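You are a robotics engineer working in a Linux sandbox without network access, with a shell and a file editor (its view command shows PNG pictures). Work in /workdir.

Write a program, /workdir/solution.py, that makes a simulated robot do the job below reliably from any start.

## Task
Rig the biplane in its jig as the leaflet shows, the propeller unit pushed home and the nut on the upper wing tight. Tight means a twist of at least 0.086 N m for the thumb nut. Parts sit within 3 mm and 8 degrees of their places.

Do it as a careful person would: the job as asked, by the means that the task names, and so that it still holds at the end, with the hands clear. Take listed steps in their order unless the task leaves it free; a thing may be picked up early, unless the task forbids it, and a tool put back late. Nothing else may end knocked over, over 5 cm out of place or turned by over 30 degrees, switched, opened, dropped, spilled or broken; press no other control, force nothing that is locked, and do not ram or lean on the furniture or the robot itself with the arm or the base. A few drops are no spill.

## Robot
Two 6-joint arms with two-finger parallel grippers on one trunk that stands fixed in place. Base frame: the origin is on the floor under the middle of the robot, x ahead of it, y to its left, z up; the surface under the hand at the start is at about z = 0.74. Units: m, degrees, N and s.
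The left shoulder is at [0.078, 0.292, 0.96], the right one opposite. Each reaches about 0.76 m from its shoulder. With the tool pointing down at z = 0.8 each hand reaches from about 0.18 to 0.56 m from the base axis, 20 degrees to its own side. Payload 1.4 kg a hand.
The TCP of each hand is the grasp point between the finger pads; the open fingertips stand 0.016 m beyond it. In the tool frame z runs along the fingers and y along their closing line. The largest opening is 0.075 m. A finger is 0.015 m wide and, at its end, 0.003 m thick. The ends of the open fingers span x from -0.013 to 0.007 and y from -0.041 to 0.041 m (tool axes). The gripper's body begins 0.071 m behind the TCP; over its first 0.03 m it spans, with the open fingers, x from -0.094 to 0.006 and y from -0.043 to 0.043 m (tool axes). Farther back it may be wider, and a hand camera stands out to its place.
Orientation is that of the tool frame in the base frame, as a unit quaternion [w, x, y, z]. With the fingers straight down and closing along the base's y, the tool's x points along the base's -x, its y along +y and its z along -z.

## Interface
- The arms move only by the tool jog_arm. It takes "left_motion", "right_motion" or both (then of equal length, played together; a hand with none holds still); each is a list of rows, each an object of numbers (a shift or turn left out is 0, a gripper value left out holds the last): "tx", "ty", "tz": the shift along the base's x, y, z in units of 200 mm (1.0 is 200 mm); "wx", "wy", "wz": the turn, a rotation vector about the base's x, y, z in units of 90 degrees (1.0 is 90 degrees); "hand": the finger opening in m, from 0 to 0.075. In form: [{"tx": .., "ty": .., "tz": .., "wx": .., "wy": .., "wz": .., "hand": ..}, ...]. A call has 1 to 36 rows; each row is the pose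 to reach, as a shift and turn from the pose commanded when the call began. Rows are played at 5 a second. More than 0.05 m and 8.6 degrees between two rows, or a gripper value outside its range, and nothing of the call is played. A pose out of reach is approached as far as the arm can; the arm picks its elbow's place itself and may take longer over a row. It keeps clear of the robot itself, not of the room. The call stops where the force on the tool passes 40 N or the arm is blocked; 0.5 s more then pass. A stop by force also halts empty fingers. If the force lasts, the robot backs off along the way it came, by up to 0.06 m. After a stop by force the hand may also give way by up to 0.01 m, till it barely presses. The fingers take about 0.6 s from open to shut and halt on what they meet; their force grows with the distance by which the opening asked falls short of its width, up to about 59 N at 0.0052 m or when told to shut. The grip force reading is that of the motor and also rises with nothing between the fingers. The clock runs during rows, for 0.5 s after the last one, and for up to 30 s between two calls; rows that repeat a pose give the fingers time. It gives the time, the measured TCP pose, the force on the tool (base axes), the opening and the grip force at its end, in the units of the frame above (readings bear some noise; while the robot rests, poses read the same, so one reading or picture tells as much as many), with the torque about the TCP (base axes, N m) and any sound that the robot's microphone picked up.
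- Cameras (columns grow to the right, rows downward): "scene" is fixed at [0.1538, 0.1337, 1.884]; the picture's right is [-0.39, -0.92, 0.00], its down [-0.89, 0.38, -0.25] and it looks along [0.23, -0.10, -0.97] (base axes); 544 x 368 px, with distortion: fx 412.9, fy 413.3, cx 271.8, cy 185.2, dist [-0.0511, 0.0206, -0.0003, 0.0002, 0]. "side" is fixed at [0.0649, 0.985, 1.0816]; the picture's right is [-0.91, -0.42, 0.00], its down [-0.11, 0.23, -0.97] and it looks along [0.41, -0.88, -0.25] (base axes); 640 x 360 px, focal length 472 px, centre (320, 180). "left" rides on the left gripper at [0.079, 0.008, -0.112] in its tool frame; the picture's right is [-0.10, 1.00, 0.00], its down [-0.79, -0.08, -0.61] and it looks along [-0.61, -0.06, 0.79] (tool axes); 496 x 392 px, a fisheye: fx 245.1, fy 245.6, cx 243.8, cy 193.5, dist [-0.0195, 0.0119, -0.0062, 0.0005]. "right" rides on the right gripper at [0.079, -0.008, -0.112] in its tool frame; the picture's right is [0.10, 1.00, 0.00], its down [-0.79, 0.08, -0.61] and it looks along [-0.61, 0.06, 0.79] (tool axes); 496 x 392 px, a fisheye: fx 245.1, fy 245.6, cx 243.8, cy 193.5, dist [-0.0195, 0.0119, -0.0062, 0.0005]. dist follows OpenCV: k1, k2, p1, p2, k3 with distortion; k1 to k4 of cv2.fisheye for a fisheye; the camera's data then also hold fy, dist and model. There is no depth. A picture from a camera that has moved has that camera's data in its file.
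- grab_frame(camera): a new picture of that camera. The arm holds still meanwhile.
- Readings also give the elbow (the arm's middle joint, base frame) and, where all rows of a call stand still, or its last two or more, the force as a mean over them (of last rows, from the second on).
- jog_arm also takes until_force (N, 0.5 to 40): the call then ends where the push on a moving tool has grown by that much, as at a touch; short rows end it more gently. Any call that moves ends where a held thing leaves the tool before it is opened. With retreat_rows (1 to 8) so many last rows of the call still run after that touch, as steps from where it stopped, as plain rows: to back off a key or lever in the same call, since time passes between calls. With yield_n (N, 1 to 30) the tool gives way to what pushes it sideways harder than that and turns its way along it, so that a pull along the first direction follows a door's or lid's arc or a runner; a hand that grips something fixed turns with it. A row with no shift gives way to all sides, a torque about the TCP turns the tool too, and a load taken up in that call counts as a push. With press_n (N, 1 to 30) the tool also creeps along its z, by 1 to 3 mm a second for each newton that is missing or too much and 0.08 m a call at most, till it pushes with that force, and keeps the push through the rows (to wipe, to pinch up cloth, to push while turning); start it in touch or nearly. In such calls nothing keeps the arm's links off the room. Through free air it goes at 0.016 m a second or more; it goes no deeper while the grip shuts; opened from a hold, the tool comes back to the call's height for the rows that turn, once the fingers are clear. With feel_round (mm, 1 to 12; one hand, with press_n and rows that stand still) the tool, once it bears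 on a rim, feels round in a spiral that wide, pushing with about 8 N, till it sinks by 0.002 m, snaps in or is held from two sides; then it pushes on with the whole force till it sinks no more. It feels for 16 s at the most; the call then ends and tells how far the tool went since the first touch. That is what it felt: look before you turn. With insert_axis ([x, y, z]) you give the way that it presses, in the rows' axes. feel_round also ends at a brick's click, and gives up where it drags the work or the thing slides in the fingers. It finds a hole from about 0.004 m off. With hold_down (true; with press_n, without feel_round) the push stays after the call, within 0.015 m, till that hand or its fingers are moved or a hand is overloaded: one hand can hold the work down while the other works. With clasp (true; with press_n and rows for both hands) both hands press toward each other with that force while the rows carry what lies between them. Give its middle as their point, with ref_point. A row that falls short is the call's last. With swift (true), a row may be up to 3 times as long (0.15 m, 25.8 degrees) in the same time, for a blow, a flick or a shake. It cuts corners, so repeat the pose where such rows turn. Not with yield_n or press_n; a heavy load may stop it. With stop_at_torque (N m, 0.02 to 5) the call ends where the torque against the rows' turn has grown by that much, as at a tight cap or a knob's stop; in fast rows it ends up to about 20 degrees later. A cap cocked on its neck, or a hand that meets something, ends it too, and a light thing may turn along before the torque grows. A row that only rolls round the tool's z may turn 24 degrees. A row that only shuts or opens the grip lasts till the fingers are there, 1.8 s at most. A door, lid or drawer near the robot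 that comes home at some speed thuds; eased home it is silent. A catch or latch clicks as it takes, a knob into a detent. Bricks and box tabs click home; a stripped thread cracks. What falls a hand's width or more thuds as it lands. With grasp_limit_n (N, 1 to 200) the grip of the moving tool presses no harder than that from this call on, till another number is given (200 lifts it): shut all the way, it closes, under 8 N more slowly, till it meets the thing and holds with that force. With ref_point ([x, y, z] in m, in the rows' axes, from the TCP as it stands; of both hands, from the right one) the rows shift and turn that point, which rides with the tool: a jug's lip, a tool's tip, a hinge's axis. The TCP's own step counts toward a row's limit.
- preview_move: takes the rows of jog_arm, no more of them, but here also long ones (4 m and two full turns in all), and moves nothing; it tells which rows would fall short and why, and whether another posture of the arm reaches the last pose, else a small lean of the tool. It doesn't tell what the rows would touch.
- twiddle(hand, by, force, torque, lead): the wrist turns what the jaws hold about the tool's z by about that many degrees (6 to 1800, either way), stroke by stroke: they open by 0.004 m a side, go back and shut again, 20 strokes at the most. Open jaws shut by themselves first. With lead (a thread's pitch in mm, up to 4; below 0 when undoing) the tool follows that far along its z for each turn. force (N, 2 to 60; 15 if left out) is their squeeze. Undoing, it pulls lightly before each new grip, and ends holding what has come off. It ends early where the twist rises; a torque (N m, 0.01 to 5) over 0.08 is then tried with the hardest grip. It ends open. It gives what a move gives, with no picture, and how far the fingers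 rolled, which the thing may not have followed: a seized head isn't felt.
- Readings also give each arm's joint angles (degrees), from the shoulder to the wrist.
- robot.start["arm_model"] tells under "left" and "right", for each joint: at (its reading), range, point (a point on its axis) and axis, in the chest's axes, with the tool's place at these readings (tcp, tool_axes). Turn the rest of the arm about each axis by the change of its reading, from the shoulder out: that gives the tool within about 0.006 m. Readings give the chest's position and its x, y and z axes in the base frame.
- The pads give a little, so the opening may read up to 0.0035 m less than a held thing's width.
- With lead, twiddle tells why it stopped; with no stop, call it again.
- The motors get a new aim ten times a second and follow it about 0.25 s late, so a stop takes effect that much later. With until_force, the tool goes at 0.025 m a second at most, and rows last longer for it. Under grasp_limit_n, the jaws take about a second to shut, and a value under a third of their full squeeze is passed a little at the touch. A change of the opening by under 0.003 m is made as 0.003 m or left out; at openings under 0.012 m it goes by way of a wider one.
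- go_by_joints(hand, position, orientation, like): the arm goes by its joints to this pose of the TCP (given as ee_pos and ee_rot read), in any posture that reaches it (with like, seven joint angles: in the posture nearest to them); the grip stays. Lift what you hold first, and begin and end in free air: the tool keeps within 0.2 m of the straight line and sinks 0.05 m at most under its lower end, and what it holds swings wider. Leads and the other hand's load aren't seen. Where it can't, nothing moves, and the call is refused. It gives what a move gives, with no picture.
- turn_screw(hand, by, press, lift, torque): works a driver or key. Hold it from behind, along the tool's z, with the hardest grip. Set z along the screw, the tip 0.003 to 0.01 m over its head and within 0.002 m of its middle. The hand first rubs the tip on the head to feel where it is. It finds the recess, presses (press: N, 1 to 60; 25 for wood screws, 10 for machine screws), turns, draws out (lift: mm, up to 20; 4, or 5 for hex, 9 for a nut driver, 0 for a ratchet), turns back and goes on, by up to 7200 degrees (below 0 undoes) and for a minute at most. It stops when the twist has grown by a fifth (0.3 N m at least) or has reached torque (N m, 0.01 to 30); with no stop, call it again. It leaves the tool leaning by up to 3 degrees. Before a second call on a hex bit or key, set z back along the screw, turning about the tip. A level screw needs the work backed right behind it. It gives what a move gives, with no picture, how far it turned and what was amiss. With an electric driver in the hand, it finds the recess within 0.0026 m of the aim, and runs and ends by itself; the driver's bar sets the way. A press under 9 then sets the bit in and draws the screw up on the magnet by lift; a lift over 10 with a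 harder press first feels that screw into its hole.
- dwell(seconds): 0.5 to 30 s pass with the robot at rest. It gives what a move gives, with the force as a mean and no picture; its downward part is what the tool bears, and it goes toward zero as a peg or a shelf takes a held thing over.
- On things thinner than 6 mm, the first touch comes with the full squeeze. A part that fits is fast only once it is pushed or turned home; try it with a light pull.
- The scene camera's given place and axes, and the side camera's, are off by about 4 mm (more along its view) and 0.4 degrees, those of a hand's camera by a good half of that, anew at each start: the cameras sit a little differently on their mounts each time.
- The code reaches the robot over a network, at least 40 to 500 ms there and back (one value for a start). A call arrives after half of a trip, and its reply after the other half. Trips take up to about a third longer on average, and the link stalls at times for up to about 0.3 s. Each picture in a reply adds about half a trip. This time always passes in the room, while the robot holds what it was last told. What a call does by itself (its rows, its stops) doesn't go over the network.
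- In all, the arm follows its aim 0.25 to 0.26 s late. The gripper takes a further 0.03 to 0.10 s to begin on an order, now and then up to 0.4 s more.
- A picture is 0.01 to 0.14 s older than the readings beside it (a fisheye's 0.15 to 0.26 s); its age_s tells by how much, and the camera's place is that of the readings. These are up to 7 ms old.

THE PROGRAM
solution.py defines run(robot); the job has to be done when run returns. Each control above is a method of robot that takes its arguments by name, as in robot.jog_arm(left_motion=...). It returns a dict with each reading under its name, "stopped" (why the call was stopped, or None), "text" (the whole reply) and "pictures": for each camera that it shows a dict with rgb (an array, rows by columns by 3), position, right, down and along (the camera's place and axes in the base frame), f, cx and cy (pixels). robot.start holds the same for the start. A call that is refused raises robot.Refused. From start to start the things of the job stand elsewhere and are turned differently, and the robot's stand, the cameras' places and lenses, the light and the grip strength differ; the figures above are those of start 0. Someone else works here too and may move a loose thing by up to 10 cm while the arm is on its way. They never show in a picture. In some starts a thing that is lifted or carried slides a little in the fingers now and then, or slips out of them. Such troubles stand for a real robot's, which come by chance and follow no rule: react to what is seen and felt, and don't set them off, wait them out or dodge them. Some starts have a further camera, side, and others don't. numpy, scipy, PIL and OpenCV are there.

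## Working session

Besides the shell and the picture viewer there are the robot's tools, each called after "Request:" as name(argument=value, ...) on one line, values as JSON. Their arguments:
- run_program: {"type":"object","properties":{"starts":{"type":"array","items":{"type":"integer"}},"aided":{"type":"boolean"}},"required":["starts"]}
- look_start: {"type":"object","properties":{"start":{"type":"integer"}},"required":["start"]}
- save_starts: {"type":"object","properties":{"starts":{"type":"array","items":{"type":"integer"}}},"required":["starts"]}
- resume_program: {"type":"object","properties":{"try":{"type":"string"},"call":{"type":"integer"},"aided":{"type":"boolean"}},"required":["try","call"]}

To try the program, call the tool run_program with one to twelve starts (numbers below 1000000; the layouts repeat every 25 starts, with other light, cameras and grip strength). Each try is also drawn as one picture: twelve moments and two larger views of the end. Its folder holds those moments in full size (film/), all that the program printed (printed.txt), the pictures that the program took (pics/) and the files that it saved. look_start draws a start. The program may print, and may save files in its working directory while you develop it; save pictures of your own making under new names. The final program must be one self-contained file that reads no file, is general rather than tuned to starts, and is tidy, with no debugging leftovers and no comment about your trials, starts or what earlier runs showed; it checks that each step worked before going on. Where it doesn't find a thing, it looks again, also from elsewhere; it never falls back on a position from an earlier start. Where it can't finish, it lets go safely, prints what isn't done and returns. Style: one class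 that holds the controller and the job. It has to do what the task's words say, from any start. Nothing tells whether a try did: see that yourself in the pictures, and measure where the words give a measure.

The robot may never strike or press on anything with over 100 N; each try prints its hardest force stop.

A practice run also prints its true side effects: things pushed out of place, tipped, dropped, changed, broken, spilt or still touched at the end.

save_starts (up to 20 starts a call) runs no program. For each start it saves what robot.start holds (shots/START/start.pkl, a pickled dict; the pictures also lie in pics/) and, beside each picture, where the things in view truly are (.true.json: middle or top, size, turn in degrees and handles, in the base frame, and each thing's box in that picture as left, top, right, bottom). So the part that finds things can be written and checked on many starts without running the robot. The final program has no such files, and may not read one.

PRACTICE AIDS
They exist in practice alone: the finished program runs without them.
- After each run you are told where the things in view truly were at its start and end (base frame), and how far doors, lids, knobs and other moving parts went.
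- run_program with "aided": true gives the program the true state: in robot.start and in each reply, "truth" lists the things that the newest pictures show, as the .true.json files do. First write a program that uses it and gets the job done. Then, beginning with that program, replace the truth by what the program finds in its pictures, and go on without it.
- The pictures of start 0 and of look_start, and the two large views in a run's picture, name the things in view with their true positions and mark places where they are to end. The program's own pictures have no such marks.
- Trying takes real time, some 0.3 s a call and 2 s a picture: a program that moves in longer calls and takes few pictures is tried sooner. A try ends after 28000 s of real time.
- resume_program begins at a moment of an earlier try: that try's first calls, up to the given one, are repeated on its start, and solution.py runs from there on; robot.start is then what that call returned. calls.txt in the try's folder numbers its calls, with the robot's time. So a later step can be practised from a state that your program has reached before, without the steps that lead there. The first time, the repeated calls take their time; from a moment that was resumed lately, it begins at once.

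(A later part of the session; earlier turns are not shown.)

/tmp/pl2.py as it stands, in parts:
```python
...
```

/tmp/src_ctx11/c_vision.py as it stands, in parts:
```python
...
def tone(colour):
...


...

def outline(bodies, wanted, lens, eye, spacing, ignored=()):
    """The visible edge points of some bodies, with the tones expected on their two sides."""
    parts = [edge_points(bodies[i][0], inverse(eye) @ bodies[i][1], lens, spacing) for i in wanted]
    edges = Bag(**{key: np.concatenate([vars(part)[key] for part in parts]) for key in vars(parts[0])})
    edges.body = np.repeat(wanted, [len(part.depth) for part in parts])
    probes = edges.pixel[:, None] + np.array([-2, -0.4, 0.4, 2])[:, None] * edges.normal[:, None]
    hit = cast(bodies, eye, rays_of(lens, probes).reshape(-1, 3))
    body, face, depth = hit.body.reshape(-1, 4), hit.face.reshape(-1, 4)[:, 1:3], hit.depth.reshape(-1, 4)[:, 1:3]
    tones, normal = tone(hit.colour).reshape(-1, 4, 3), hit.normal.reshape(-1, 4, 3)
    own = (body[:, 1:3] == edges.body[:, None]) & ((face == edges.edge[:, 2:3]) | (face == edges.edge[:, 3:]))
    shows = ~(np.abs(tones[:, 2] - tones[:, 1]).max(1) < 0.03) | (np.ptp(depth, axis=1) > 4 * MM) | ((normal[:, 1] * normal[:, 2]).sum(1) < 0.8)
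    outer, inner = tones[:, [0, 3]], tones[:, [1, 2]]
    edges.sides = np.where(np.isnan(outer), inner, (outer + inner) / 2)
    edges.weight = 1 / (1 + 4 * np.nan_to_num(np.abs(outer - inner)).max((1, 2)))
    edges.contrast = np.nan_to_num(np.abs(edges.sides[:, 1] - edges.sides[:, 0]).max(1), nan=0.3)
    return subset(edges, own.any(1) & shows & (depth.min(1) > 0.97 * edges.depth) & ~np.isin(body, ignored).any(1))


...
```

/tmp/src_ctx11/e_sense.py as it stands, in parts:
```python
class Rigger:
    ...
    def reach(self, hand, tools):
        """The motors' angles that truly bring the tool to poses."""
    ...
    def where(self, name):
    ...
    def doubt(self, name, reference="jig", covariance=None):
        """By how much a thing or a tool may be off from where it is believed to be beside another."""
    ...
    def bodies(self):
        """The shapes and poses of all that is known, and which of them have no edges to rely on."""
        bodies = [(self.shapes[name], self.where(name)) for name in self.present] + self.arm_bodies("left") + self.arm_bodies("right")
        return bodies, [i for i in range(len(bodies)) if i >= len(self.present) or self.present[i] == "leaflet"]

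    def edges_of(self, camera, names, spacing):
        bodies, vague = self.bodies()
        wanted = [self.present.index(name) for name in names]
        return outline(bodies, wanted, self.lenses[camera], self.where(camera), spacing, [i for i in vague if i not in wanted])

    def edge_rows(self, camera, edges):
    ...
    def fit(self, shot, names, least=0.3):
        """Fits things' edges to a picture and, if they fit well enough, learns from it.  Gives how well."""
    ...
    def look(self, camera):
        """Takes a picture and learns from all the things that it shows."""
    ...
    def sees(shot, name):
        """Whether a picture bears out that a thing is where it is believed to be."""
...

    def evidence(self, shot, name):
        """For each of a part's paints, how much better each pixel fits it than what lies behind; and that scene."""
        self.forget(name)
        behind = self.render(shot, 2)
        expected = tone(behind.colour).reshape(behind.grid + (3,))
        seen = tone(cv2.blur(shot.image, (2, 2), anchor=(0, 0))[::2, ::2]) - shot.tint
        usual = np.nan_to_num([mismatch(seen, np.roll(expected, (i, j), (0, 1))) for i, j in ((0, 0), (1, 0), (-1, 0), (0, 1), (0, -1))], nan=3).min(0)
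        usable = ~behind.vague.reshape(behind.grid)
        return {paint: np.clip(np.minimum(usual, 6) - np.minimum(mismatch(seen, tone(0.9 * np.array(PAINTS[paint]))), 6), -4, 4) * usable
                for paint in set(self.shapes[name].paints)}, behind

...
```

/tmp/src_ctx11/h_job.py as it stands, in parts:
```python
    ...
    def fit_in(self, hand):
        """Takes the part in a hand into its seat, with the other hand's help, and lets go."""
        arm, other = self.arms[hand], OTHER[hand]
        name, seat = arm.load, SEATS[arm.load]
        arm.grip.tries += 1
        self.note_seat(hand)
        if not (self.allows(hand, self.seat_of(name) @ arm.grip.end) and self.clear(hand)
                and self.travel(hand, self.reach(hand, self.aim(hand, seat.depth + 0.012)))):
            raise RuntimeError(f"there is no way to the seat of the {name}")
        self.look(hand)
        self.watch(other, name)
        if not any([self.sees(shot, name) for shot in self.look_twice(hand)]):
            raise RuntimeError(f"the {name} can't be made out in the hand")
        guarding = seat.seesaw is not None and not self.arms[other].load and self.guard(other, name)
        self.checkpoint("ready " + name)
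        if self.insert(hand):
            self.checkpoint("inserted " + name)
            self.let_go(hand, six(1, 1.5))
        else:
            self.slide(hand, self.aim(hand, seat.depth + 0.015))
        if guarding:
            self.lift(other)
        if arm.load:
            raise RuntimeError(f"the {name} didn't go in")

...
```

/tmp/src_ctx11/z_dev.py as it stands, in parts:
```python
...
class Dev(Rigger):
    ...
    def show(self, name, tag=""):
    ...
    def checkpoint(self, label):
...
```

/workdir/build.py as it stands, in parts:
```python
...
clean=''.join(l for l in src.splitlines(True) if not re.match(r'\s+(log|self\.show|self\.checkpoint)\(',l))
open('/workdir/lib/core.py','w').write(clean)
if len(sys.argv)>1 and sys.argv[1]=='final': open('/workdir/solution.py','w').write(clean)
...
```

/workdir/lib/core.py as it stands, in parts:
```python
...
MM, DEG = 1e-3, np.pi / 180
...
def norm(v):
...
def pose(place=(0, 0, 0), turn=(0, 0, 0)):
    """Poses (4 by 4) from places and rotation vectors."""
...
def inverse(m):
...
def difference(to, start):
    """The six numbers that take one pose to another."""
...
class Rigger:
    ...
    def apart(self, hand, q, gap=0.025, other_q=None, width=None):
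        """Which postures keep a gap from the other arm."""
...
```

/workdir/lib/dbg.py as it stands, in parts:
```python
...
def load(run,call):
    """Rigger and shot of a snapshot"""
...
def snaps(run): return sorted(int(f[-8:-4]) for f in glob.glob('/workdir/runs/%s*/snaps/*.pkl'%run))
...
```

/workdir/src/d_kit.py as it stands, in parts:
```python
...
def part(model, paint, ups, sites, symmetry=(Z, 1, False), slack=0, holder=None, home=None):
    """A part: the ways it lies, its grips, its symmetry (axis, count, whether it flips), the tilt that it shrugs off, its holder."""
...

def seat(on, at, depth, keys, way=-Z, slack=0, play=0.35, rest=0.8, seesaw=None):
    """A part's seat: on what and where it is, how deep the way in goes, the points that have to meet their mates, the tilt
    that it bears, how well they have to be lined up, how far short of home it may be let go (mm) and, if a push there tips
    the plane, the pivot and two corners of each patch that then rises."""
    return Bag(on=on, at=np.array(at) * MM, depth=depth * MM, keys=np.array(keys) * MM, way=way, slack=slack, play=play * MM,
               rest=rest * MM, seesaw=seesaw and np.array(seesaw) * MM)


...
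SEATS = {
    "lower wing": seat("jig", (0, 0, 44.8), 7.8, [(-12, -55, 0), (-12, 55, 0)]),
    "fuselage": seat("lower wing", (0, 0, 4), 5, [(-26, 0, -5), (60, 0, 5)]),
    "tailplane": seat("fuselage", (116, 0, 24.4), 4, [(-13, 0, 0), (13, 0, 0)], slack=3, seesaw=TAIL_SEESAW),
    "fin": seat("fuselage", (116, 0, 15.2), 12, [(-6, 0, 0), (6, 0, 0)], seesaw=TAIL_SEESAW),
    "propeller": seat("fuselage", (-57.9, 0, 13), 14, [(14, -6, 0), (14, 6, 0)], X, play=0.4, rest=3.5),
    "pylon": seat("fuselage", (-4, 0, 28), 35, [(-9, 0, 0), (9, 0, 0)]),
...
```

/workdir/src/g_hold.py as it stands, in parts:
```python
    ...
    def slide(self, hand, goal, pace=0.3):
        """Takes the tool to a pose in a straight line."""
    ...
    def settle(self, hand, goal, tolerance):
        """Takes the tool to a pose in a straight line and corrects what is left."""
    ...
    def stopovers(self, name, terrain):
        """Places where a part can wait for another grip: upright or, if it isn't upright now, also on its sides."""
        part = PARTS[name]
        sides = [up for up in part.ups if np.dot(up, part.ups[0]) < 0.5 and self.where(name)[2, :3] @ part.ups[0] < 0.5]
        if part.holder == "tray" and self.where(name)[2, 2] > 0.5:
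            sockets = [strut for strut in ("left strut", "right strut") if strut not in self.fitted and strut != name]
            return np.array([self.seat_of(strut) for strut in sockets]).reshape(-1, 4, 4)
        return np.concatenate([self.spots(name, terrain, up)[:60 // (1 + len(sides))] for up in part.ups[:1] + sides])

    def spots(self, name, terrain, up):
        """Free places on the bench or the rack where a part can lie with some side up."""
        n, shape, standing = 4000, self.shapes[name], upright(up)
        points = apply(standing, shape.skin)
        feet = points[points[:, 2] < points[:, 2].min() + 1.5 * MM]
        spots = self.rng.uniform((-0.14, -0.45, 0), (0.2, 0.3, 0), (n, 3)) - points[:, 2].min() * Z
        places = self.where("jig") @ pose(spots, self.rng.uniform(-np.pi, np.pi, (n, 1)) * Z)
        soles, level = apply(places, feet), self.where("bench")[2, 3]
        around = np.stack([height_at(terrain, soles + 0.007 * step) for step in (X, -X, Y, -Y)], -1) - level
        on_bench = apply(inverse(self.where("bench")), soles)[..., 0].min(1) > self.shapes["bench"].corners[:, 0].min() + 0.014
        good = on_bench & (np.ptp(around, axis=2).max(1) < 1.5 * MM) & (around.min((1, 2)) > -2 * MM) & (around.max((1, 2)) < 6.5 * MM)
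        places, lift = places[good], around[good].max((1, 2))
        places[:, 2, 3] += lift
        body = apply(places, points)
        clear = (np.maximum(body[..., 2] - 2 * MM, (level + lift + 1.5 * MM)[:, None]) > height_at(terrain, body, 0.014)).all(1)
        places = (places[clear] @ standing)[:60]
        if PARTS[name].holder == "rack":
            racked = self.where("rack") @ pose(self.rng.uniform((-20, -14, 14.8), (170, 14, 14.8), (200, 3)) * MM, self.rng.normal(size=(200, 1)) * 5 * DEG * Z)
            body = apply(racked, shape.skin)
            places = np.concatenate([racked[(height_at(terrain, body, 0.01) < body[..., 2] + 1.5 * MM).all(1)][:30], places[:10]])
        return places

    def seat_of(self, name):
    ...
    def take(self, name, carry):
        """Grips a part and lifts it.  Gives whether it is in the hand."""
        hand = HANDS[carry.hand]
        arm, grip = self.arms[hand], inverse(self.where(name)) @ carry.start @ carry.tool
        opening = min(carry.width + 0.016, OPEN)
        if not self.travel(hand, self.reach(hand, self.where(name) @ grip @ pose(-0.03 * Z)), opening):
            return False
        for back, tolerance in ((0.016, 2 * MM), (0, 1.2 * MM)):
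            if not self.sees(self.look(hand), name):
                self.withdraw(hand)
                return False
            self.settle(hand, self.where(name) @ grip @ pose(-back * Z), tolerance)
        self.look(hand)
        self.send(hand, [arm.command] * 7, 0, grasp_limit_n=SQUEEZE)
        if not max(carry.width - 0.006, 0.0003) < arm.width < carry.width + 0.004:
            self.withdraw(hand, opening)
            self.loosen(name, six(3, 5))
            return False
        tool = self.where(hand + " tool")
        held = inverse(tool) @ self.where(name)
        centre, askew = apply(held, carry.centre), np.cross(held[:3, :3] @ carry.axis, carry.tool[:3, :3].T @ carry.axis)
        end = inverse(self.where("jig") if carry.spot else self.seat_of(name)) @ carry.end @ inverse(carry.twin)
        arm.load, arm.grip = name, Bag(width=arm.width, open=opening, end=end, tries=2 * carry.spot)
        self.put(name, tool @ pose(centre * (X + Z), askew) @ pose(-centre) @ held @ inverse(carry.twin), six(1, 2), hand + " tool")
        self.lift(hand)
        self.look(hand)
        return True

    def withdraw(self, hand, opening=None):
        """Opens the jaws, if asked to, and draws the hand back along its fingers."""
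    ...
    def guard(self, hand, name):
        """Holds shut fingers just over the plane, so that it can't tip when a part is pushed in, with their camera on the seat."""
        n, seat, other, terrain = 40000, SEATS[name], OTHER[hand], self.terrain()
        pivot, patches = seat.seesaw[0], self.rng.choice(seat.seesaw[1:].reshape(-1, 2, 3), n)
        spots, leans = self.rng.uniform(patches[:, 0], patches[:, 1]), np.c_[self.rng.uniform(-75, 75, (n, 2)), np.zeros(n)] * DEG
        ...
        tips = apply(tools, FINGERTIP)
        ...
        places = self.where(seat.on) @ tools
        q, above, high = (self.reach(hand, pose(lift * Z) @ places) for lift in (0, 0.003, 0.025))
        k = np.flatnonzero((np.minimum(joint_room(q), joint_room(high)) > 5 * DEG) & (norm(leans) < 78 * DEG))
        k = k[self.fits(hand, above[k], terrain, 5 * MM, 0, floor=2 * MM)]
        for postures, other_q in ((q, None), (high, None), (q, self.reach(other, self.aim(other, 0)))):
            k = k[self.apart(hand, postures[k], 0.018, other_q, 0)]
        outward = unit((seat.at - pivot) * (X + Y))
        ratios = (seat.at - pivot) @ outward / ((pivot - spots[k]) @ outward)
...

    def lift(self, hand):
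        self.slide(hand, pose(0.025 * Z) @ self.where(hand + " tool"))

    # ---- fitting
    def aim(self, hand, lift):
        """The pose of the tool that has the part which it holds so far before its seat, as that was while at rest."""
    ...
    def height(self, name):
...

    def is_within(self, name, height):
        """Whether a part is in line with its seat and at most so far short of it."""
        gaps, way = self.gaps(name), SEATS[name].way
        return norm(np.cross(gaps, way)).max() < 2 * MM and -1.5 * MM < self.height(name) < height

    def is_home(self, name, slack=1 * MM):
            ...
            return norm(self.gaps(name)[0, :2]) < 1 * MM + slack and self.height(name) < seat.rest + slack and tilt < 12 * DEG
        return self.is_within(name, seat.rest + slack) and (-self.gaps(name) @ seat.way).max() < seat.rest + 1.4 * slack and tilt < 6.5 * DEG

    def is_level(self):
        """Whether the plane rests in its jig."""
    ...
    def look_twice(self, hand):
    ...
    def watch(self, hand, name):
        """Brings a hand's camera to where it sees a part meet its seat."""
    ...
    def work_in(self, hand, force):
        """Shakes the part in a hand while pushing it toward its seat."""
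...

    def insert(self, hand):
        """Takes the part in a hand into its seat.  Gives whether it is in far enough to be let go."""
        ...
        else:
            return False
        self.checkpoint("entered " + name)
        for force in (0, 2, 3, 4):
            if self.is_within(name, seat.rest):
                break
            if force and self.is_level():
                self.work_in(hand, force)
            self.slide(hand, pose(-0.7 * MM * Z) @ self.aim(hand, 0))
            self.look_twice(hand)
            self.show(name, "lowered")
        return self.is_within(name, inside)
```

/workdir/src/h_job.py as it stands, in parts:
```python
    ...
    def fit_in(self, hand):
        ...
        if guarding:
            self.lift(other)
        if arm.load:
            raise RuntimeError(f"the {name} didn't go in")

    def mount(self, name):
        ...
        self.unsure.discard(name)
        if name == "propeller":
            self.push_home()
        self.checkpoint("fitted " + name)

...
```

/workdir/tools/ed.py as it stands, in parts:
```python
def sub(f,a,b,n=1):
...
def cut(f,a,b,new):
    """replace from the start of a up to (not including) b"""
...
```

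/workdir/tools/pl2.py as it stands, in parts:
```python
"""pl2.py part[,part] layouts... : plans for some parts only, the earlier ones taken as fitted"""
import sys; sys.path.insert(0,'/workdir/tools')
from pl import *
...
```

```bash
cd /workdir; cat > /tmp/e3.py <<'E'
import sys; sys.path.insert(0,'/workdir/tools')
from ed import *
G='src/g_hold.py'
# stopovers
sub(G,'''        if part.holder == "tray" and self.where(name)[2, 2] > 0.5:
            sockets = [strut for strut in ("left strut", "right strut") if strut not in self.fitted and strut != name]
            return np.array([self.seat_of(strut) for strut in sockets]).reshape(-1, 4, 4)
''','''        if part.holder == "tray" and self.where(name)[2, 2] > 0.5:
            return []
''')
sub(G,'''            racked = self.where("rack") @ pose(self.rng.uniform((-20, -14, 14.8), (170, 14, 14.8), (200, 3)) * MM, self.rng.normal(size=(200, 1)) * 5 * DEG * Z)
''','''            spots = np.maximum(self.rng.uniform((-80, -14, 14.8), (170, 14, 14.8), (200, 3)), (-22.5, -14, 0)) * MM
            racked = self.where("rack") @ pose(spots, self.rng.normal(size=(200, 1)) * 5 * DEG * Z)
''')
# guard
sub(G,'''(0, 0.003, 0.025))''','''(0, 0.003, 0.015))''')
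sub(G,'''        for postures, other_q in ((q, None), (high, None), (q, self.reach(other, self.aim(other, 0)))):
            k = k[self.apart(hand, postures[k], 0.018, other_q, 0)]
''','''        meetings, candidates = ((q, None), (high, None), (q, self.reach(other, self.aim(other, 0)))), k
        for gap in (0.018, 0.012, 0.007):
            k = candidates
            for postures, other_q in meetings:
                k = k[self.apart(hand, postures[k], gap, other_q, 0)]
            if len(k) > 8:
                break
''')
sub(G,'''    def lift(self, hand):
        self.slide(hand, pose(0.025 * Z) @ self.where(hand + " tool"))
''','''    def lift(self, hand, shift=0.025 * Z):
        self.slide(hand, pose(shift) @ self.where(hand + " tool"))

    def way_out(self, name):
        """The shift that gets a part clear: out of its seat if it is in there, else upward."""
        seat = SEATS[name]
        if norm(np.cross(self.gaps(name), seat.way)).max() < 6 * MM and abs(self.height(name)) < seat.depth + 1 * MM:
            return -self.seat_of(name)[:3, :3] @ seat.way * (seat.depth - self.height(name) + 0.012)
        return 0.025 * Z
''')
sub(G,'''        arm, grip = self.arms[hand], inverse(self.where(name)) @ carry.start @ carry.tool
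''','''        arm, grip, way_out = self.arms[hand], inverse(self.where(name)) @ carry.start @ carry.tool, self.way_out(name)
''')
sub(G,'''            if not self.sees(self.look(hand), name):
                self.withdraw(hand)
                return False
            self.settle(hand, self.where(name) @ grip @ pose(-back * Z), tolerance)
''','''            seen, goal = self.sees(self.look(hand), name), self.where(name) @ grip @ pose(-back * Z)
            if not seen or not self.settle(hand, goal, tolerance) and norm(difference(goal, self.where(hand + " tool"))[:3]) > 3 * tolerance:
                self.withdraw(hand)
                return False
''')
sub(G,'''        self.lift(hand)
        self.look(hand)
        return True

    def withdraw''','''        self.lift(hand, way_out)
        self.look(hand)
        return True

    def withdraw''')
sub('src/h_job.py','''            self.lift(other)
        if arm.load:''','''            self.lift(other, 0.015 * Z)
        if arm.load:''')
# seats
sub(G,'''    def is_within(self, name, height):
        """Whether a part is in line with its seat and at most so far short of it."""
        gaps, way = self.gaps(name), SEATS[name].way
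        return norm(np.cross(gaps, way)).max() < 2 * MM and -1.5 * MM < self.height(name) < height
''','''    def is_within(self, name, height, aside=2 * MM):
        """Whether a part is in line with its seat and at most so far short of it."""
        gaps, way = self.gaps(name), SEATS[name].way
        return norm(np.cross(gaps, way)).max() < aside and -2 * MM < self.height(name) < height
''')
sub(G,'''        return self.is_within(name, seat.rest + slack) and (''','''        if name == "propeller":
            return self.is_within(name, seat.gate, 2 * MM + slack) and tilt < 12 * DEG
        return self.is_within(name, seat.rest + slack) and (''')
cut(G,'''        self.checkpoint("entered " + name)''',None,'''        self.checkpoint("entered " + name)
        for force in (0, 2, 3, 4):
            if force and not self.is_within(name, seat.rest):
                self.work_in(hand, force)
            if self.is_within(name, seat.rest) or force and not self.is_level():
                break
            before = self.height(name)
            self.slide(hand, pose(-0.7 * MM * Z) @ self.aim(hand, 0))
            self.look_twice(hand)
            self.show(name, "lowered")
            if not self.is_level():
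                self.slide(hand, self.aim(hand, min(self.height(name), before)))
                self.look_twice(hand)
                self.show(name, "eased")
        return self.is_within(name, seat.gate, 3 * MM)
''')
sub('src/d_kit.py','''play=0.35, rest=0.8, seesaw=None):''','''play=0.35, rest=0.8, gate=None, seesaw=None):''')
sub('src/d_kit.py','''    that it bears, how well they have to be lined up, how far short of home it may be let go (mm) and, if a push there tips
    the plane, the pivot and two corners of each patch that then rises."""''','''    that it bears, how well they have to be lined up, how far short of home it should be and has to be when it is let go (mm)
    and, if a push there tips the plane, the pivot and two corners of each patch that then rises."""''')
sub('src/d_kit.py','''rest=rest * MM, seesaw''','''rest=rest * MM, gate=(gate or depth - 2) * MM, seesaw''')
sub('src/d_kit.py','''(116, 0, 24.4), 4,''','''(116, 0, 24), 4.2,''')
sub('src/d_kit.py','''seat("fuselage", (116, 0, 15.2), 12, [(-6, 0, 0), (6, 0, 0)], seesaw''','''seat("fuselage", (116, 0, 14.7), 12.3, [(-6, 0, 0), (6, 0, 0)], gate=7, seesaw''')
sub('src/d_kit.py','''play=0.4, rest=3.5)''','''play=0.4, rest=4.5, gate=9)''')
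# leaflet edges
sub('src/e_sense.py','''        bodies, vague = self.bodies()
        wanted = [self.present.index(name) for name in names]
        return outline(bodies, wanted, self.lenses[camera], self.where(camera), spacing, [i for i in vague if i not in wanted])
''','''        bodies, vague = self.bodies()
        wanted, arms = [self.present.index(name) for name in names], range(len(self.present), len(bodies))
        return outline(bodies, wanted, self.lenses[camera], self.where(camera), spacing, arms, [i for i in vague if i not in wanted])
''')
sub('src/e_sense.py','''and which of them have no edges to rely on."""''','''and which of them have no colours to rely on."""''')
sub('src/c_vision.py','''def outline(bodies, wanted, lens, eye, spacing, ignored=()):
    """The visible edge points of some bodies, with the tones expected on their two sides."""''','''def outline(bodies, wanted, lens, eye, spacing, ignored, motley):
    """The visible edge points of some bodies, but for those beside ignored ones, with the tones expected on their two sides."""''')
sub('src/c_vision.py','''    tones, normal = tone(hit.colour)''','''    hit.colour[np.isin(hit.body, motley)] = np.nan
    tones, normal = tone(hit.colour)''')
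E
python3 /tmp/e3.py; python3 build.py; grep -n "is_level" src/*.py | cut -c1-150
```

```text
src/g_hold.py:423:    def is_level(self):
src/g_hold.py:444:            if not self.is_level():
src/g_hold.py:512:            if self.is_within(name, seat.rest) or force and not self.is_level():
src/g_hold.py:518:            if not self.is_level():
```

```bash
cd /workdir; cat > /tmp/e4.py <<'E'
import sys; sys.path.insert(0,'/workdir/tools')
from ed import *
G='src/g_hold.py'
cut(G,'''        self.checkpoint("entered " + name)''',None,'''        self.checkpoint("entered " + name)
        for force in (0, 2, 0, 3, 0, 4, 0):
            if self.is_within(name, seat.rest) or not self.is_level():
                break
            if force:
                self.work_in(hand, force)
            else:
                self.move_in(hand, pose(-0.7 * MM * Z) @ self.aim(hand, 0))
            if not self.is_level():
                self.move_in(hand, self.aim(hand, max(self.height(name), 0)))
        return self.is_within(name, seat.gate, 3 * MM)
''')
sub(G,'''    def insert(self, hand):''','''    def move_in(self, hand, goal):
        self.slide(hand, goal)
        self.look_twice(hand)
        self.show(self.arms[hand].load, "lowered")

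    def insert(self, hand):''')
sub(G,'''            self.look_twice(hand)
            if not self.is_level():
                return False
''','''            shots = self.look_twice(hand)
            if not self.is_level() or self.belie(shots, name) or self.belie(shots, seat.on) or self.doubt(name, seat.on) > 3 * MM:
                self.show(name, "ABORT level %d belied %d %d" % (self.is_level(), self.belie(shots, name), self.belie(shots, seat.on)))
                return False
''')
sub('src/e_sense.py','''    def evidence(self, shot, name):''','''    def belie(self, shots, name):
        """Whether pictures that ought to show a thing do not."""
        return sum(shot.seen[name].count for shot in shots if name in shot.seen) > 20 and not any(self.sees(shot, name) for shot in shots)

    def evidence(self, shot, name):''')
sub('src/h_job.py','''        self.checkpoint("ready " + name)
''','''        if guarding and self.doubt(name, seat.on) > 2 * MM:
            self.lift(other, 0.015 * Z)
            guarding = not self.watch(other, name)
        self.checkpoint("ready " + name)
''')
E
python3 /tmp/e4.py; python3 build.py; export OMP_NUM_THREADS=1 OPENBLAS_NUM_THREADS=1; cat > /tmp/lk.py <<'E'
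import sys; sys.path.insert(0,'/workdir/lib')
from dbg import *
# replay looks on snapshots: fit quality with the present code
for a in sys.argv[1:]:
    run,c,n=a.split(':'); n=n.replace('_',' '); S=[s for s in snaps('042_start'+run) if s<=int(c)][-2:]
    for s in S:
        r,shot=load('042_start'+run,s); old=shot.seen.get(n); d0=r.doubt(n,SEATS[n].on); shot.seen={}
        r.find_leaflet if 0 else 0
        r.fit(shot,[n],0.3); new=shot.seen.get(n)
        print(run,s,shot.camera,n,old and '%d/%.2f'%(old.count,old.fit),new and '%d/%.2f'%(new.count,new.fit),'doubt %.1f -> %.1f'%(d0/MM,r.doubt(n,SEATS[n].on)/MM))
E
python3 /tmp/lk.py 116:221:tailplane 116:219:tailplane 107:284:tailplane 103:866:left_strut 124:319:fin; python3 tools/pl2.py tailplane 16 16
```

```text
116 220 right tailplane 18/0.38 18/0.38 doubt 1.0 -> 0.8
116 221 left tailplane 22/0.42 45/0.58 doubt 5.7 -> 2.0
116 214 left tailplane 27/0.36 44/0.47 doubt 1.4 -> 0.7
116 216 left tailplane 22/0.30 44/0.50 doubt 1.5 -> 0.7
107 283 left tailplane 33/0.44 33/0.44 doubt 0.7 -> 0.7
107 284 right tailplane 17/0.33 38/0.54 doubt 0.7 -> 0.5
103 865 right left strut 3/0.36 30/0.36 doubt 2.3 -> 1.4
103 866 left left strut 22/0.34 21/0.37 doubt 2.3 -> 1.6
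124 318 right fin None 10/0.76 doubt 0.7 -> 0.7
124 319 left fin 24/0.64 32/0.63 doubt 0.6 -> 0.6
16 [ 0.52 -0.04] tai l>SPOT 14 L6 y-1 d11|tai r 10 L58 y-32 d8 12s
16 [ 0.52 -0.04] tai l>SPOT 14 L6 y-1 d11|tai r 10 L58 y-32 d8 12s
```

```bash
cd /workdir; head -1 runs/042_start102/log.txt; ls resume.txt 2>&1
```

```text
[0] env {'OPENBLAS_NUM_THREADS': '1', 'OMP_NUM_THREADS': '1'} 1
ls: cannot access 'resume.txt': No such file or directory
```

Request:
run_program(starts=[200,201,208,209,210,212,213,215,216,217,219,220], aided=true)

```text
start 200: the program ran to its end; ended at 2699 s after 1055 calls; force stops 0; side effects: biplane body on the floor; picture: runs/043_start200/film.png
truly, at the start (base frame, m): lower wing middle [0.395, 0.42, 0.76], turned -90.0 degrees; upper wing middle [0.477, 0.42, 0.757], turned -90.0 degrees; tailplane middle [0.557, 0.42, 0.756], turned -90.0 degrees; fuselage middle [0.513, 0.014, 0.779], turned 15.0 degrees; wing strut middle [0.537, -0.214, 0.775], turned -90.0 degrees; wing strut middle [0.537, -0.25, 0.775], turned -90.0 degrees; wing pylon middle [0.347, 0.034, 0.751], turned -166.0 degrees; tail fin middle [0.542, -0.286, 0.77], turned -90.0 degrees; propeller unit middle [0.411, -0.25, 0.771], turned -90.0 degrees; thumb nut middle [0.596, -0.044, 0.746], turned 96.0 degrees; mailing box lid flap middle [0.3, -0.431, 0.741], turned to 0.0 degrees (shut 90.0, open 0.0)
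truly, at the end (base frame, m): lower wing middle [0.465, 0.115, 0.79], turned -90.0 degrees; upper wing middle [0.477, 0.42, 0.757], turned -90.0 degrees; tailplane middle [0.578, 0.064, 0.75], turned 19.0 degrees; fuselage middle [0.236, -0.104, 0.062], turned 57.0 degrees; wing strut middle [0.341, 0.028, 0.741], turned 133.0 degrees; wing strut middle [0.537, -0.25, 0.775], turned -90.0 degrees; wing pylon middle [0.1, 0.146, 0.052], turned -159.0 degrees; tail fin middle [0.569, 0.092, 0.765], turned 20.0 degrees; propeller unit middle [0.364, 0.033, 0.752], turned -128.0 degrees; thumb nut middle [0.596, -0.044, 0.746], turned 96.0 degrees; mailing box lid flap middle [0.3, -0.431, 0.741], turned to 0.0 degrees (shut 90.0, open 0.0); mailing box left lid wing middle [0.191, -0.521, 0.741], turned to 0.0 degrees (shut 90.0, open 0.0); mailing box lid middle [0.3, -0.523, 0.741], turned to 0.0 degrees (shut 90.0, open 0.0); mailing box left back ear middle [0.181, -0.621, 0.741], turned to 0.0 degrees (shut 90.0, open 0.0); mailing box right lid wing middle [0.409, -0.521, 0.741], turned to 0.0 degrees (shut 90.0, open 0.0); mailing box back wall middle [0.3, -0.62, 0.741], turned to -0.0 degrees (shut 90.0, open 0.0)
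truly, parts that move: mailing box lid flap turns from 90 (shut) to 0 (open) degrees: 0 at the start, 0 to 0 on the way, 0 at the end; mailing box left lid wing turns from 90 (shut) to 0 (open) degrees: 0 at the start, 0 to 0 on the way, 0 at the end; mailing box lid turns from 90 (shut) to 0 (open) degrees: 0 at the start, 0 to 0 on the way, 0 at the end; mailing box right lid wing turns from 90 (shut) to 0 (open) degrees: 0 at the start, 0 to 0 on the way, 0 at the end; mailing box back wall turns from 90 (shut) to 0 (open) degrees: -0 at the start, -0 to -0 on the way, -0 at the end; mailing box right back ear turns from 90 (shut) to 0 (open) degrees: 0 at the start, 0 to 0 on the way, 0 at the end; mailing box left back ear turns from 90 (shut) to 0 (open) degrees: 0 at the start, 0 to 0 on the way, 0 at the end; mailing box left side turns from 90 (shut) to 0 (open) degrees: 0 at the start, 0 to 0 on the way, 0 at the end
Not done: fuselage not fitted, tailplane not fitted, fin not fitted, propeller not fitted, pylon not fitted, left strut not fitted, right strut not fitted, upper wing not fitted, nut not fitted, nut not tight, the fuselage wasn't found

start 201: the program ran to its end; ended at 3143 s after 1360 calls; force stops 0; side effects: none; picture: runs/043_start201/film.png
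truly, at the start (base frame, m): lower wing middle [0.345, 0.32, 0.76], turned -90.0 degrees; upper wing middle [0.427, 0.32, 0.757], turned -90.0 degrees; tailplane middle [0.507, 0.32, 0.756], turned -90.0 degrees; fuselage middle [0.453, -0.168, 0.778], turned 18.0 degrees; wing strut middle [0.487, -0.314, 0.775], turned -90.0 degrees; wing strut middle [0.487, -0.35, 0.775], turned -90.0 degrees; wing pylon middle [0.313, -0.015, 0.751], turned -170.0 degrees; tail fin middle [0.492, -0.386, 0.77], turned -90.0 degrees; propeller unit middle [0.41, -0.349, 0.756], turned -91.0 degrees; thumb nut middle [0.309, -0.103, 0.746], turned 10.0 degrees; biplane leaflet middle [0.656, -0.033, 0.885], turned -91.0 degrees
truly, at the end (base frame, m): lower wing middle [0.415, 0.015, 0.79], turned -90.0 degrees; upper wing middle [0.412, 0.016, 0.841], turned -90.0 degrees; tailplane middle [0.531, 0.016, 0.814], turned -90.0 degrees; fuselage middle [0.454, 0.016, 0.802], turned -90.0 degrees; wing strut middle [0.414, 0.111, 0.815], turned -90.0 degrees; wing strut middle [0.413, -0.08, 0.815], turned -90.0 degrees; wing pylon middle [0.412, 0.016, 0.828], turned -90.0 degrees; tail fin middle [0.536, 0.015, 0.829], turned -90.0 degrees; propeller unit middle [0.347, 0.016, 0.8], turned -90.0 degrees; thumb nut middle [0.403, 0.016, 0.849], turned 164.0 degrees; mailing box lid flap middle [0.25, -0.531, 0.741], turned to 0.0 degrees (shut 90.0, open 0.0); mailing box left lid wing middle [0.141, -0.62, 0.741], turned to 0.0 degrees (shut 90.0, open 0.0); mailing box lid middle [0.25, -0.623, 0.741], turned to 0.0 degrees (shut 90.0, open 0.0); mailing box right lid wing middle [0.359, -0.62, 0.741], turned to 0.0 degrees (shut 90.0, open 0.0); mailing box left back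 ear middle [0.131, -0.721, 0.741], turned to 0.0 degrees (shut 90.0, open 0.0)
truly, parts that move: mailing box lid flap turns from 90 (shut) to 0 (open) degrees: 0 at the start, 0 to 0 on the way, 0 at the end; mailing box left lid wing turns from 90 (shut) to 0 (open) degrees: 0 at the start, 0 to 0 on the way, 0 at the end; mailing box lid turns from 90 (shut) to 0 (open) degrees: 0 at the start, 0 to 0 on the way, 0 at the end; mailing box right lid wing turns from 90 (shut) to 0 (open) degrees: 0 at the start, 0 to 0 on the way, 0 at the end; mailing box left back ear turns from 90 (shut) to 0 (open) degrees: 0 at the start, 0 to 0 on the way, 0 at the end; mailing box back wall turns from 90 (shut) to 0 (open) degrees: -0 at the start, -0 to -0 on the way, -0 at the end; mailing box right back ear turns from 90 (shut) to 0 (open) degrees: 0 at the start, 0 to 0 on the way, 0 at the end; pendant lamp rocker turns from -7 (shut) to 7 (open) degrees: 7 at the start, 7 to 7 on the way, 7 at the end

start 208: the program ran to its end; ended at 2632 s after 1196 calls; force stops 1, the hardest at 53 N; side effects: none; picture: runs/043_start208/film.png
truly, at the start (base frame, m): lower wing middle [0.395, 0.32, 0.76], turned -90.0 degrees; upper wing middle [0.477, 0.32, 0.757], turned -90.0 degrees; tailplane middle [0.557, 0.32, 0.756], turned -90.0 degrees; fuselage middle [0.505, -0.194, 0.775], turned -174.0 degrees; wing strut middle [0.537, -0.314, 0.775], turned -90.0 degrees; wing strut middle [0.537, -0.35, 0.775], turned -90.0 degrees; wing pylon middle [0.342, -0.168, 0.751], turned 8.0 degrees; tail fin middle [0.542, -0.386, 0.77], turned -90.0 degrees; propeller unit middle [0.411, -0.35, 0.771], turned -90.0 degrees; thumb nut middle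 [0.357, -0.391, 0.746], turned 140.0 degrees; mailing box lid flap middle [0.3, -0.531, 0.741], turned to 0.0 degrees (shut 90.0, open 0.0); mailing box lid middle [0.3, -0.623, 0.741], turned to 0.0 degrees (shut 90.0, open 0.0); mailing box left lid wing middle [0.191, -0.621, 0.741], turned to 0.0 degrees (shut 90.0, open 0.0); mailing box right lid wing middle [0.409, -0.621, 0.741], turned to 0.0 degrees (shut 90.0, open 0.0); mailing box back wall middle [0.3, -0.72, 0.741], turned to -0.0 degrees (shut 90.0, open 0.0); mailing box left back ear middle [0.181, -0.721, 0.741], turned to 0.0 degrees (shut 90.0, open 0.0)
truly, at the end (base frame, m): lower wing middle [0.465, 0.015, 0.79], turned -90.0 degrees; upper wing middle [0.477, 0.32, 0.757], turned -90.0 degrees; tailplane middle [0.582, 0.016, 0.814], turned -90.0 degrees; fuselage middle [0.504, 0.015, 0.802], turned -90.0 degrees; wing strut middle [0.363, -0.104, 0.741], turned -119.0 degrees; wing strut middle [0.537, -0.35, 0.775], turned -90.0 degrees; wing pylon middle [0.461, 0.015, 0.828], turned -91.0 degrees; tail fin middle [0.586, 0.015, 0.829], turned -90.0 degrees; propeller unit middle [0.395, 0.015, 0.799], turned -90.0 degrees; thumb nut middle [0.357, -0.391, 0.746], turned 140.0 degrees; mailing box lid flap middle [0.3, -0.531, 0.741], turned to 0.0 degrees (shut 90.0, open 0.0); mailing box left lid wing middle [0.191, -0.621, 0.741], turned to 0.0 degrees (shut 90.0, open 0.0); mailing box lid middle [0.3, -0.623, 0.741], turned to 0.0 degrees (shut 90.0, open 0.0); mailing box right lid wing middle [0.409, -0.621, 0.741], turned to 0.0 degrees (shut 90.0, open 0.0); mailing box left back ear middle [0.181, -0.721, 0.741], turned to 0.0 degrees (shut 90.0, open 0.0)
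truly, parts that move: mailing box lid flap turns from 90 (shut) to 0 (open) degrees: 0 at the start, 0 to 0 on the way, 0 at the end; mailing box lid turns from 90 (shut) to 0 (open) degrees: 0 at the start, 0 to 0 on the way, 0 at the end; mailing box left lid wing turns from 90 (shut) to 0 (open) degrees: 0 at the start, 0 to 0 on the way, 0 at the end; mailing box right lid wing turns from 90 (shut) to 0 (open) degrees: 0 at the start, 0 to 0 on the way, 0 at the end; mailing box back wall turns from 90 (shut) to 0 (open) degrees: -0 at the start, -0 to -0 on the way, -0 at the end; mailing box left back ear turns from 90 (shut) to 0 (open) degrees: 0 at the start, 0 to 0 on the way, 0 at the end; mailing box right back ear turns from 90 (shut) to 0 (open) degrees: 0 at the start, 0 to 0 on the way, 0 at the end; pendant lamp rocker turns from -7 (shut) to 7 (open) degrees: 7 at the start, 7 to 7 on the way, 7 at the end
Not done: lower wing not fitted, left strut not fitted, right strut not fitted, upper wing not fitted, nut not fitted, nut not tight, the lower wing couldn't be gripped

start 209: the program ran to its end; ended at 1820 s after 1043 calls; force stops 0; side effects: none; picture: runs/043_start209/film.png
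truly, at the start (base frame, m): lower wing middle [0.395, 0.27, 0.76], turned -90.0 degrees; upper wing middle [0.477, 0.27, 0.757], turned -90.0 degrees; tailplane middle [0.557, 0.27, 0.756], turned -90.0 degrees; fuselage middle [0.547, 0.072, 0.775], turned -98.0 degrees; wing strut middle [0.537, -0.364, 0.775], turned -90.0 degrees; wing strut middle [0.537, -0.4, 0.775], turned -90.0 degrees; wing pylon middle [0.615, -0.305, 0.751], turned -146.0 degrees; tail fin middle [0.542, -0.436, 0.77], turned -90.0 degrees; propeller unit middle [0.411, -0.4, 0.771], turned -90.0 degrees; thumb nut middle [0.561, -0.173, 0.746], turned 9.0 degrees; mailing box lid flap middle [0.3, -0.581, 0.741], turned to 0.0 degrees (shut 90.0, open 0.0); mailing box left lid wing middle [0.191, -0.67, 0.741], turned to 0.0 degrees (shut 90.0, open 0.0); mailing box lid middle [0.3, -0.673, 0.741], turned to 0.0 degrees (shut 90.0, open 0.0); mailing box right lid wing middle [0.409, -0.67, 0.741], turned to 0.0 degrees (shut 90.0, open 0.0); mailing box left back ear middle [0.181, -0.77, 0.741], turned to 0.0 degrees (shut 90.0, open 0.0); mailing box back wall middle [0.3, -0.77, 0.741], turned to -0.0 degrees (shut 90.0, open 0.0)
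truly, at the end (base frame, m): lower wing middle [0.465, -0.034, 0.79], turned -90.0 degrees; upper wing middle [0.461, -0.034, 0.841], turned -90.0 degrees; tailplane middle [0.58, -0.035, 0.814], turned -91.0 degrees; fuselage middle [0.503, -0.034, 0.802], turned -90.0 degrees; wing strut middle [0.463, 0.062, 0.815], turned -90.0 degrees; wing strut middle [0.463, -0.13, 0.815], turned -90.0 degrees; wing pylon middle [0.461, -0.035, 0.828], turned -90.0 degrees; tail fin middle [0.585, -0.035, 0.829], turned -91.0 degrees; propeller unit middle [0.396, -0.034, 0.8], turned -90.0 degrees; thumb nut middle [0.451, -0.034, 0.849], turned -35.0 degrees; mailing box lid flap middle [0.3, -0.581, 0.741], turned to 0.0 degrees (shut 90.0, open 0.0); mailing box left lid wing middle [0.191, -0.67, 0.741], turned to 0.0 degrees (shut 90.0, open 0.0); mailing box lid middle [0.3, -0.673, 0.741], turned to 0.0 degrees (shut 90.0, open 0.0)
truly, parts that move: mailing box lid flap turns from 90 (shut) to 0 (open) degrees: 0 at the start, 0 to 0 on the way, 0 at the end; mailing box left lid wing turns from 90 (shut) to 0 (open) degrees: 0 at the start, 0 to 0 on the way, 0 at the end; mailing box lid turns from 90 (shut) to 0 (open) degrees: 0 at the start, 0 to 0 on the way, 0 at the end; mailing box right lid wing turns from 90 (shut) to 0 (open) degrees: 0 at the start, 0 to 0 on the way, 0 at the end; mailing box left back ear turns from 90 (shut) to 0 (open) degrees: 0 at the start, 0 to 0 on the way, 0 at the end; mailing box back wall turns from 90 (shut) to 0 (open) degrees: -0 at the start, -0 to -0 on the way, -0 at the end; pendant lamp rocker turns from -7 (shut) to 7 (open) degrees: 7 at the start, 7 to 7 on the way, 7 at the end; ceiling lamp rocker turns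 from -7 (shut) to 7 (open) degrees: 7 at the start, 7 to 7 on the way, 7 at the end

start 210: the program ran to its end; ended at 1776 s after 995 calls; force stops 0; side effects: none; picture: runs/043_start210/film.png
truly, at the start (base frame, m): lower wing middle [0.345, 0.37, 0.76], turned -90.0 degrees; upper wing middle [0.427, 0.37, 0.757], turned -90.0 degrees; tailplane middle [0.507, 0.37, 0.756], turned -90.0 degrees; fuselage middle [0.479, 0.073, 0.782], turned 178.0 degrees; wing strut middle [0.487, -0.264, 0.775], turned -90.0 degrees; wing strut middle [0.487, -0.3, 0.775], turned -90.0 degrees; wing pylon middle [0.627, -0.197, 0.751], turned 10.0 degrees; tail fin middle [0.492, -0.336, 0.77], turned -90.0 degrees; propeller unit middle [0.361, -0.3, 0.771], turned -90.0 degrees; thumb nut middle [0.55, -0.092, 0.746], turned -99.0 degrees; biplane leaflet middle [0.669, 0.07, 0.885], turned -93.0 degrees; mailing box lid flap middle [0.25, -0.481, 0.741], turned to 0.0 degrees (shut 90.0, open 0.0)
truly, at the end (base frame, m): lower wing middle [0.415, 0.065, 0.79], turned -90.0 degrees; upper wing middle [0.412, 0.066, 0.841], turned -90.0 degrees; tailplane middle [0.531, 0.065, 0.814], turned -91.0 degrees; fuselage middle [0.454, 0.065, 0.802], turned -90.0 degrees; wing strut middle [0.414, 0.161, 0.815], turned -90.0 degrees; wing strut middle [0.413, -0.03, 0.815], turned -90.0 degrees; wing pylon middle [0.412, 0.066, 0.828], turned 89.0 degrees; tail fin middle [0.536, 0.065, 0.829], turned -90.0 degrees; propeller unit middle [0.347, 0.066, 0.8], turned -90.0 degrees; thumb nut middle [0.403, 0.066, 0.849], turned 154.0 degrees; mailing box lid flap middle [0.25, -0.481, 0.741], turned to 0.0 degrees (shut 90.0, open 0.0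); mailing box left lid wing middle [0.141, -0.571, 0.741], turned to 0.0 degrees (shut 90.0, open 0.0); mailing box lid middle [0.25, -0.573, 0.741], turned to 0.0 degrees (shut 90.0, open 0.0); mailing box right lid wing middle [0.359, -0.571, 0.741], turned to 0.0 degrees (shut 90.0, open 0.0); mailing box left back ear middle [0.131, -0.671, 0.741], turned to 0.0 degrees (shut 90.0, open 0.0); mailing box back wall middle [0.25, -0.67, 0.741], turned to -0.0 degrees (shut 90.0, open 0.0)
truly, parts that move: mailing box lid flap turns from 90 (shut) to 0 (open) degrees: 0 at the start, 0 to 0 on the way, 0 at the end; mailing box left lid wing turns from 90 (shut) to 0 (open) degrees: 0 at the start, 0 to 0 on the way, 0 at the end; mailing box lid turns from 90 (shut) to 0 (open) degrees: 0 at the start, 0 to 0 on the way, 0 at the end; mailing box right lid wing turns from 90 (shut) to 0 (open) degrees: 0 at the start, 0 to 0 on the way, 0 at the end; mailing box back wall turns from 90 (shut) to 0 (open) degrees: -0 at the start, -0 to -0 on the way, -0 at the end; mailing box left back ear turns from 90 (shut) to 0 (open) degrees: 0 at the start, 0 to 0 on the way, 0 at the end; mailing box right back ear turns from 90 (shut) to 0 (open) degrees: 0 at the start, 0 to 0 on the way, 0 at the end; pendant lamp rocker turns from -7 (shut) to 7 (open) degrees: 7 at the start, 7 to 7 on the way, 7 at the end

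start 212: the program ran to its end; ended at 888 s after 321 calls; force stops 0; side effects: none; picture: runs/043_start212/film.png
truly, at the start (base frame, m): lower wing middle [0.395, 0.27, 0.76], turned -90.0 degrees; upper wing middle [0.477, 0.27, 0.757], turned -90.0 degrees; tailplane middle [0.557, 0.27, 0.756], turned -90.0 degrees; fuselage middle [0.489, -0.032, 0.798], turned 143.0 degrees; wing strut middle [0.537, -0.364, 0.775], turned -90.0 degrees; wing strut middle [0.537, -0.4, 0.775], turned -90.0 degrees; wing pylon middle [0.659, -0.287, 0.751], turned 58.0 degrees; tail fin middle [0.542, -0.436, 0.77], turned -90.0 degrees; propeller unit middle [0.411, -0.4, 0.771], turned -90.0 degrees; thumb nut middle [0.356, -0.164, 0.746], turned -123.0 degrees; mailing box lid flap middle [0.3, -0.581, 0.741], turned to 0.0 degrees (shut 90.0, open 0.0); mailing box left lid wing middle [0.191, -0.67, 0.741], turned to 0.0 degrees (shut 90.0, open 0.0); mailing box lid middle [0.3, -0.673, 0.741], turned to 0.0 degrees (shut 90.0, open 0.0); mailing box right lid wing middle [0.409, -0.67, 0.741], turned to 0.0 degrees (shut 90.0, open 0.0); mailing box left back ear middle [0.181, -0.77, 0.741], turned to 0.0 degrees (shut 90.0, open 0.0); mailing box back wall middle [0.3, -0.77, 0.741], turned to -0.0 degrees (shut 90.0, open 0.0)
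truly, at the end (base frame, m): lower wing middle [0.465, -0.035, 0.79], turned -90.0 degrees; upper wing middle [0.477, 0.27, 0.757], turned -90.0 degrees; tailplane middle [0.391, 0.299, 0.756], turned -99.0 degrees; fuselage middle [0.503, -0.035, 0.802], turned -90.0 degrees; wing strut middle [0.537, -0.364, 0.775], turned -90.0 degrees; wing strut middle [0.537, -0.4, 0.775], turned -90.0 degrees; wing pylon middle [0.659, -0.287, 0.751], turned 58.0 degrees; tail fin middle [0.542, -0.436, 0.77], turned -90.0 degrees; propeller unit middle [0.411, -0.4, 0.771], turned -90.0 degrees; thumb nut middle [0.356, -0.164, 0.746], turned -123.0 degrees; mailing box lid flap middle [0.3, -0.581, 0.741], turned to 0.0 degrees (shut 90.0, open 0.0); mailing box left lid wing middle [0.191, -0.67, 0.741], turned to 0.0 degrees (shut 90.0, open 0.0); mailing box lid middle [0.3, -0.673, 0.741], turned to 0.0 degrees (shut 90.0, open 0.0)
truly, parts that move: mailing box lid flap turns from 90 (shut) to 0 (open) degrees: 0 at the start, 0 to 0 on the way, 0 at the end; mailing box left lid wing turns from 90 (shut) to 0 (open) degrees: 0 at the start, 0 to 0 on the way, 0 at the end; mailing box lid turns from 90 (shut) to 0 (open) degrees: 0 at the start, 0 to 0 on the way, 0 at the end; mailing box right lid wing turns from 90 (shut) to 0 (open) degrees: 0 at the start, 0 to 0 on the way, 0 at the end; mailing box left back ear turns from 90 (shut) to 0 (open) degrees: 0 at the start, 0 to 0 on the way, 0 at the end; mailing box back wall turns from 90 (shut) to 0 (open) degrees: -0 at the start, -0 to -0 on the way, -0 at the end; mailing box right back ear turns from 90 (shut) to 0 (open) degrees: 0 at the start, 0 to 0 on the way, 0 at the end; ceiling lamp rocker turns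 from -7 (shut) to 7 (open) degrees: 7 at the start, 7 to 7 on the way, 7 at the end
Not done: tailplane not fitted, fin not fitted, propeller not fitted, pylon not fitted, left strut not fitted, right strut not fitted, upper wing not fitted, nut not fitted, nut not tight, the tailplane couldn't be gripped

start 213: the program ran to its end; ended at 1381 s after 765 calls; force stops 0; side effects: none; picture: runs/043_start213/film.png
truly, at the start (base frame, m): lower wing middle [0.395, 0.32, 0.76], turned -90.0 degrees; upper wing middle [0.477, 0.32, 0.757], turned -90.0 degrees; tailplane middle [0.557, 0.32, 0.756], turned -90.0 degrees; fuselage middle [0.422, -0.041, 0.778], turned 164.0 degrees; wing strut middle [0.537, -0.314, 0.775], turned -90.0 degrees; wing strut middle [0.537, -0.35, 0.775], turned -90.0 degrees; wing pylon middle [0.585, -0.437, 0.751], turned 86.0 degrees; tail fin middle [0.542, -0.386, 0.77], turned -90.0 degrees; propeller unit middle [0.412, -0.351, 0.771], turned -86.0 degrees; thumb nut middle [0.749, -0.238, 0.746], turned -54.0 degrees; mailing box lid flap middle [0.3, -0.531, 0.741], turned to 0.0 degrees (shut 90.0, open 0.0); mailing box left lid wing middle [0.191, -0.621, 0.741], turned to 0.0 degrees (shut 90.0, open 0.0); mailing box lid middle [0.3, -0.623, 0.741], turned to 0.0 degrees (shut 90.0, open 0.0); mailing box right lid wing middle [0.409, -0.621, 0.741], turned to 0.0 degrees (shut 90.0, open 0.0); mailing box left back ear middle [0.181, -0.721, 0.741], turned to 0.0 degrees (shut 90.0, open 0.0); mailing box back wall middle [0.3, -0.72, 0.741], turned to -0.0 degrees (shut 90.0, open 0.0)
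truly, at the end (base frame, m): lower wing middle [0.465, 0.015, 0.79], turned -90.0 degrees; upper wing middle [0.477, 0.32, 0.757], turned -90.0 degrees; tailplane middle [0.373, 0.325, 0.756], turned -92.0 degrees; fuselage middle [0.503, 0.015, 0.802], turned -90.0 degrees; wing strut middle [0.537, -0.314, 0.775], turned -90.0 degrees; wing strut middle [0.537, -0.35, 0.775], turned -90.0 degrees; wing pylon middle [0.585, -0.437, 0.751], turned 86.0 degrees; tail fin middle [0.542, -0.386, 0.77], turned -90.0 degrees; propeller unit middle [0.412, -0.351, 0.771], turned -86.0 degrees; thumb nut middle [0.749, -0.238, 0.746], turned -54.0 degrees; mailing box lid flap middle [0.3, -0.531, 0.741], turned to 0.0 degrees (shut 90.0, open 0.0); mailing box left lid wing middle [0.191, -0.621, 0.741], turned to 0.0 degrees (shut 90.0, open 0.0); mailing box lid middle [0.3, -0.623, 0.741], turned to 0.0 degrees (shut 90.0, open 0.0); mailing box right lid wing middle [0.409, -0.621, 0.741], turned to 0.0 degrees (shut 90.0, open 0.0); mailing box left back ear middle [0.181, -0.721, 0.741], turned to 0.0 degrees (shut 90.0, open 0.0)
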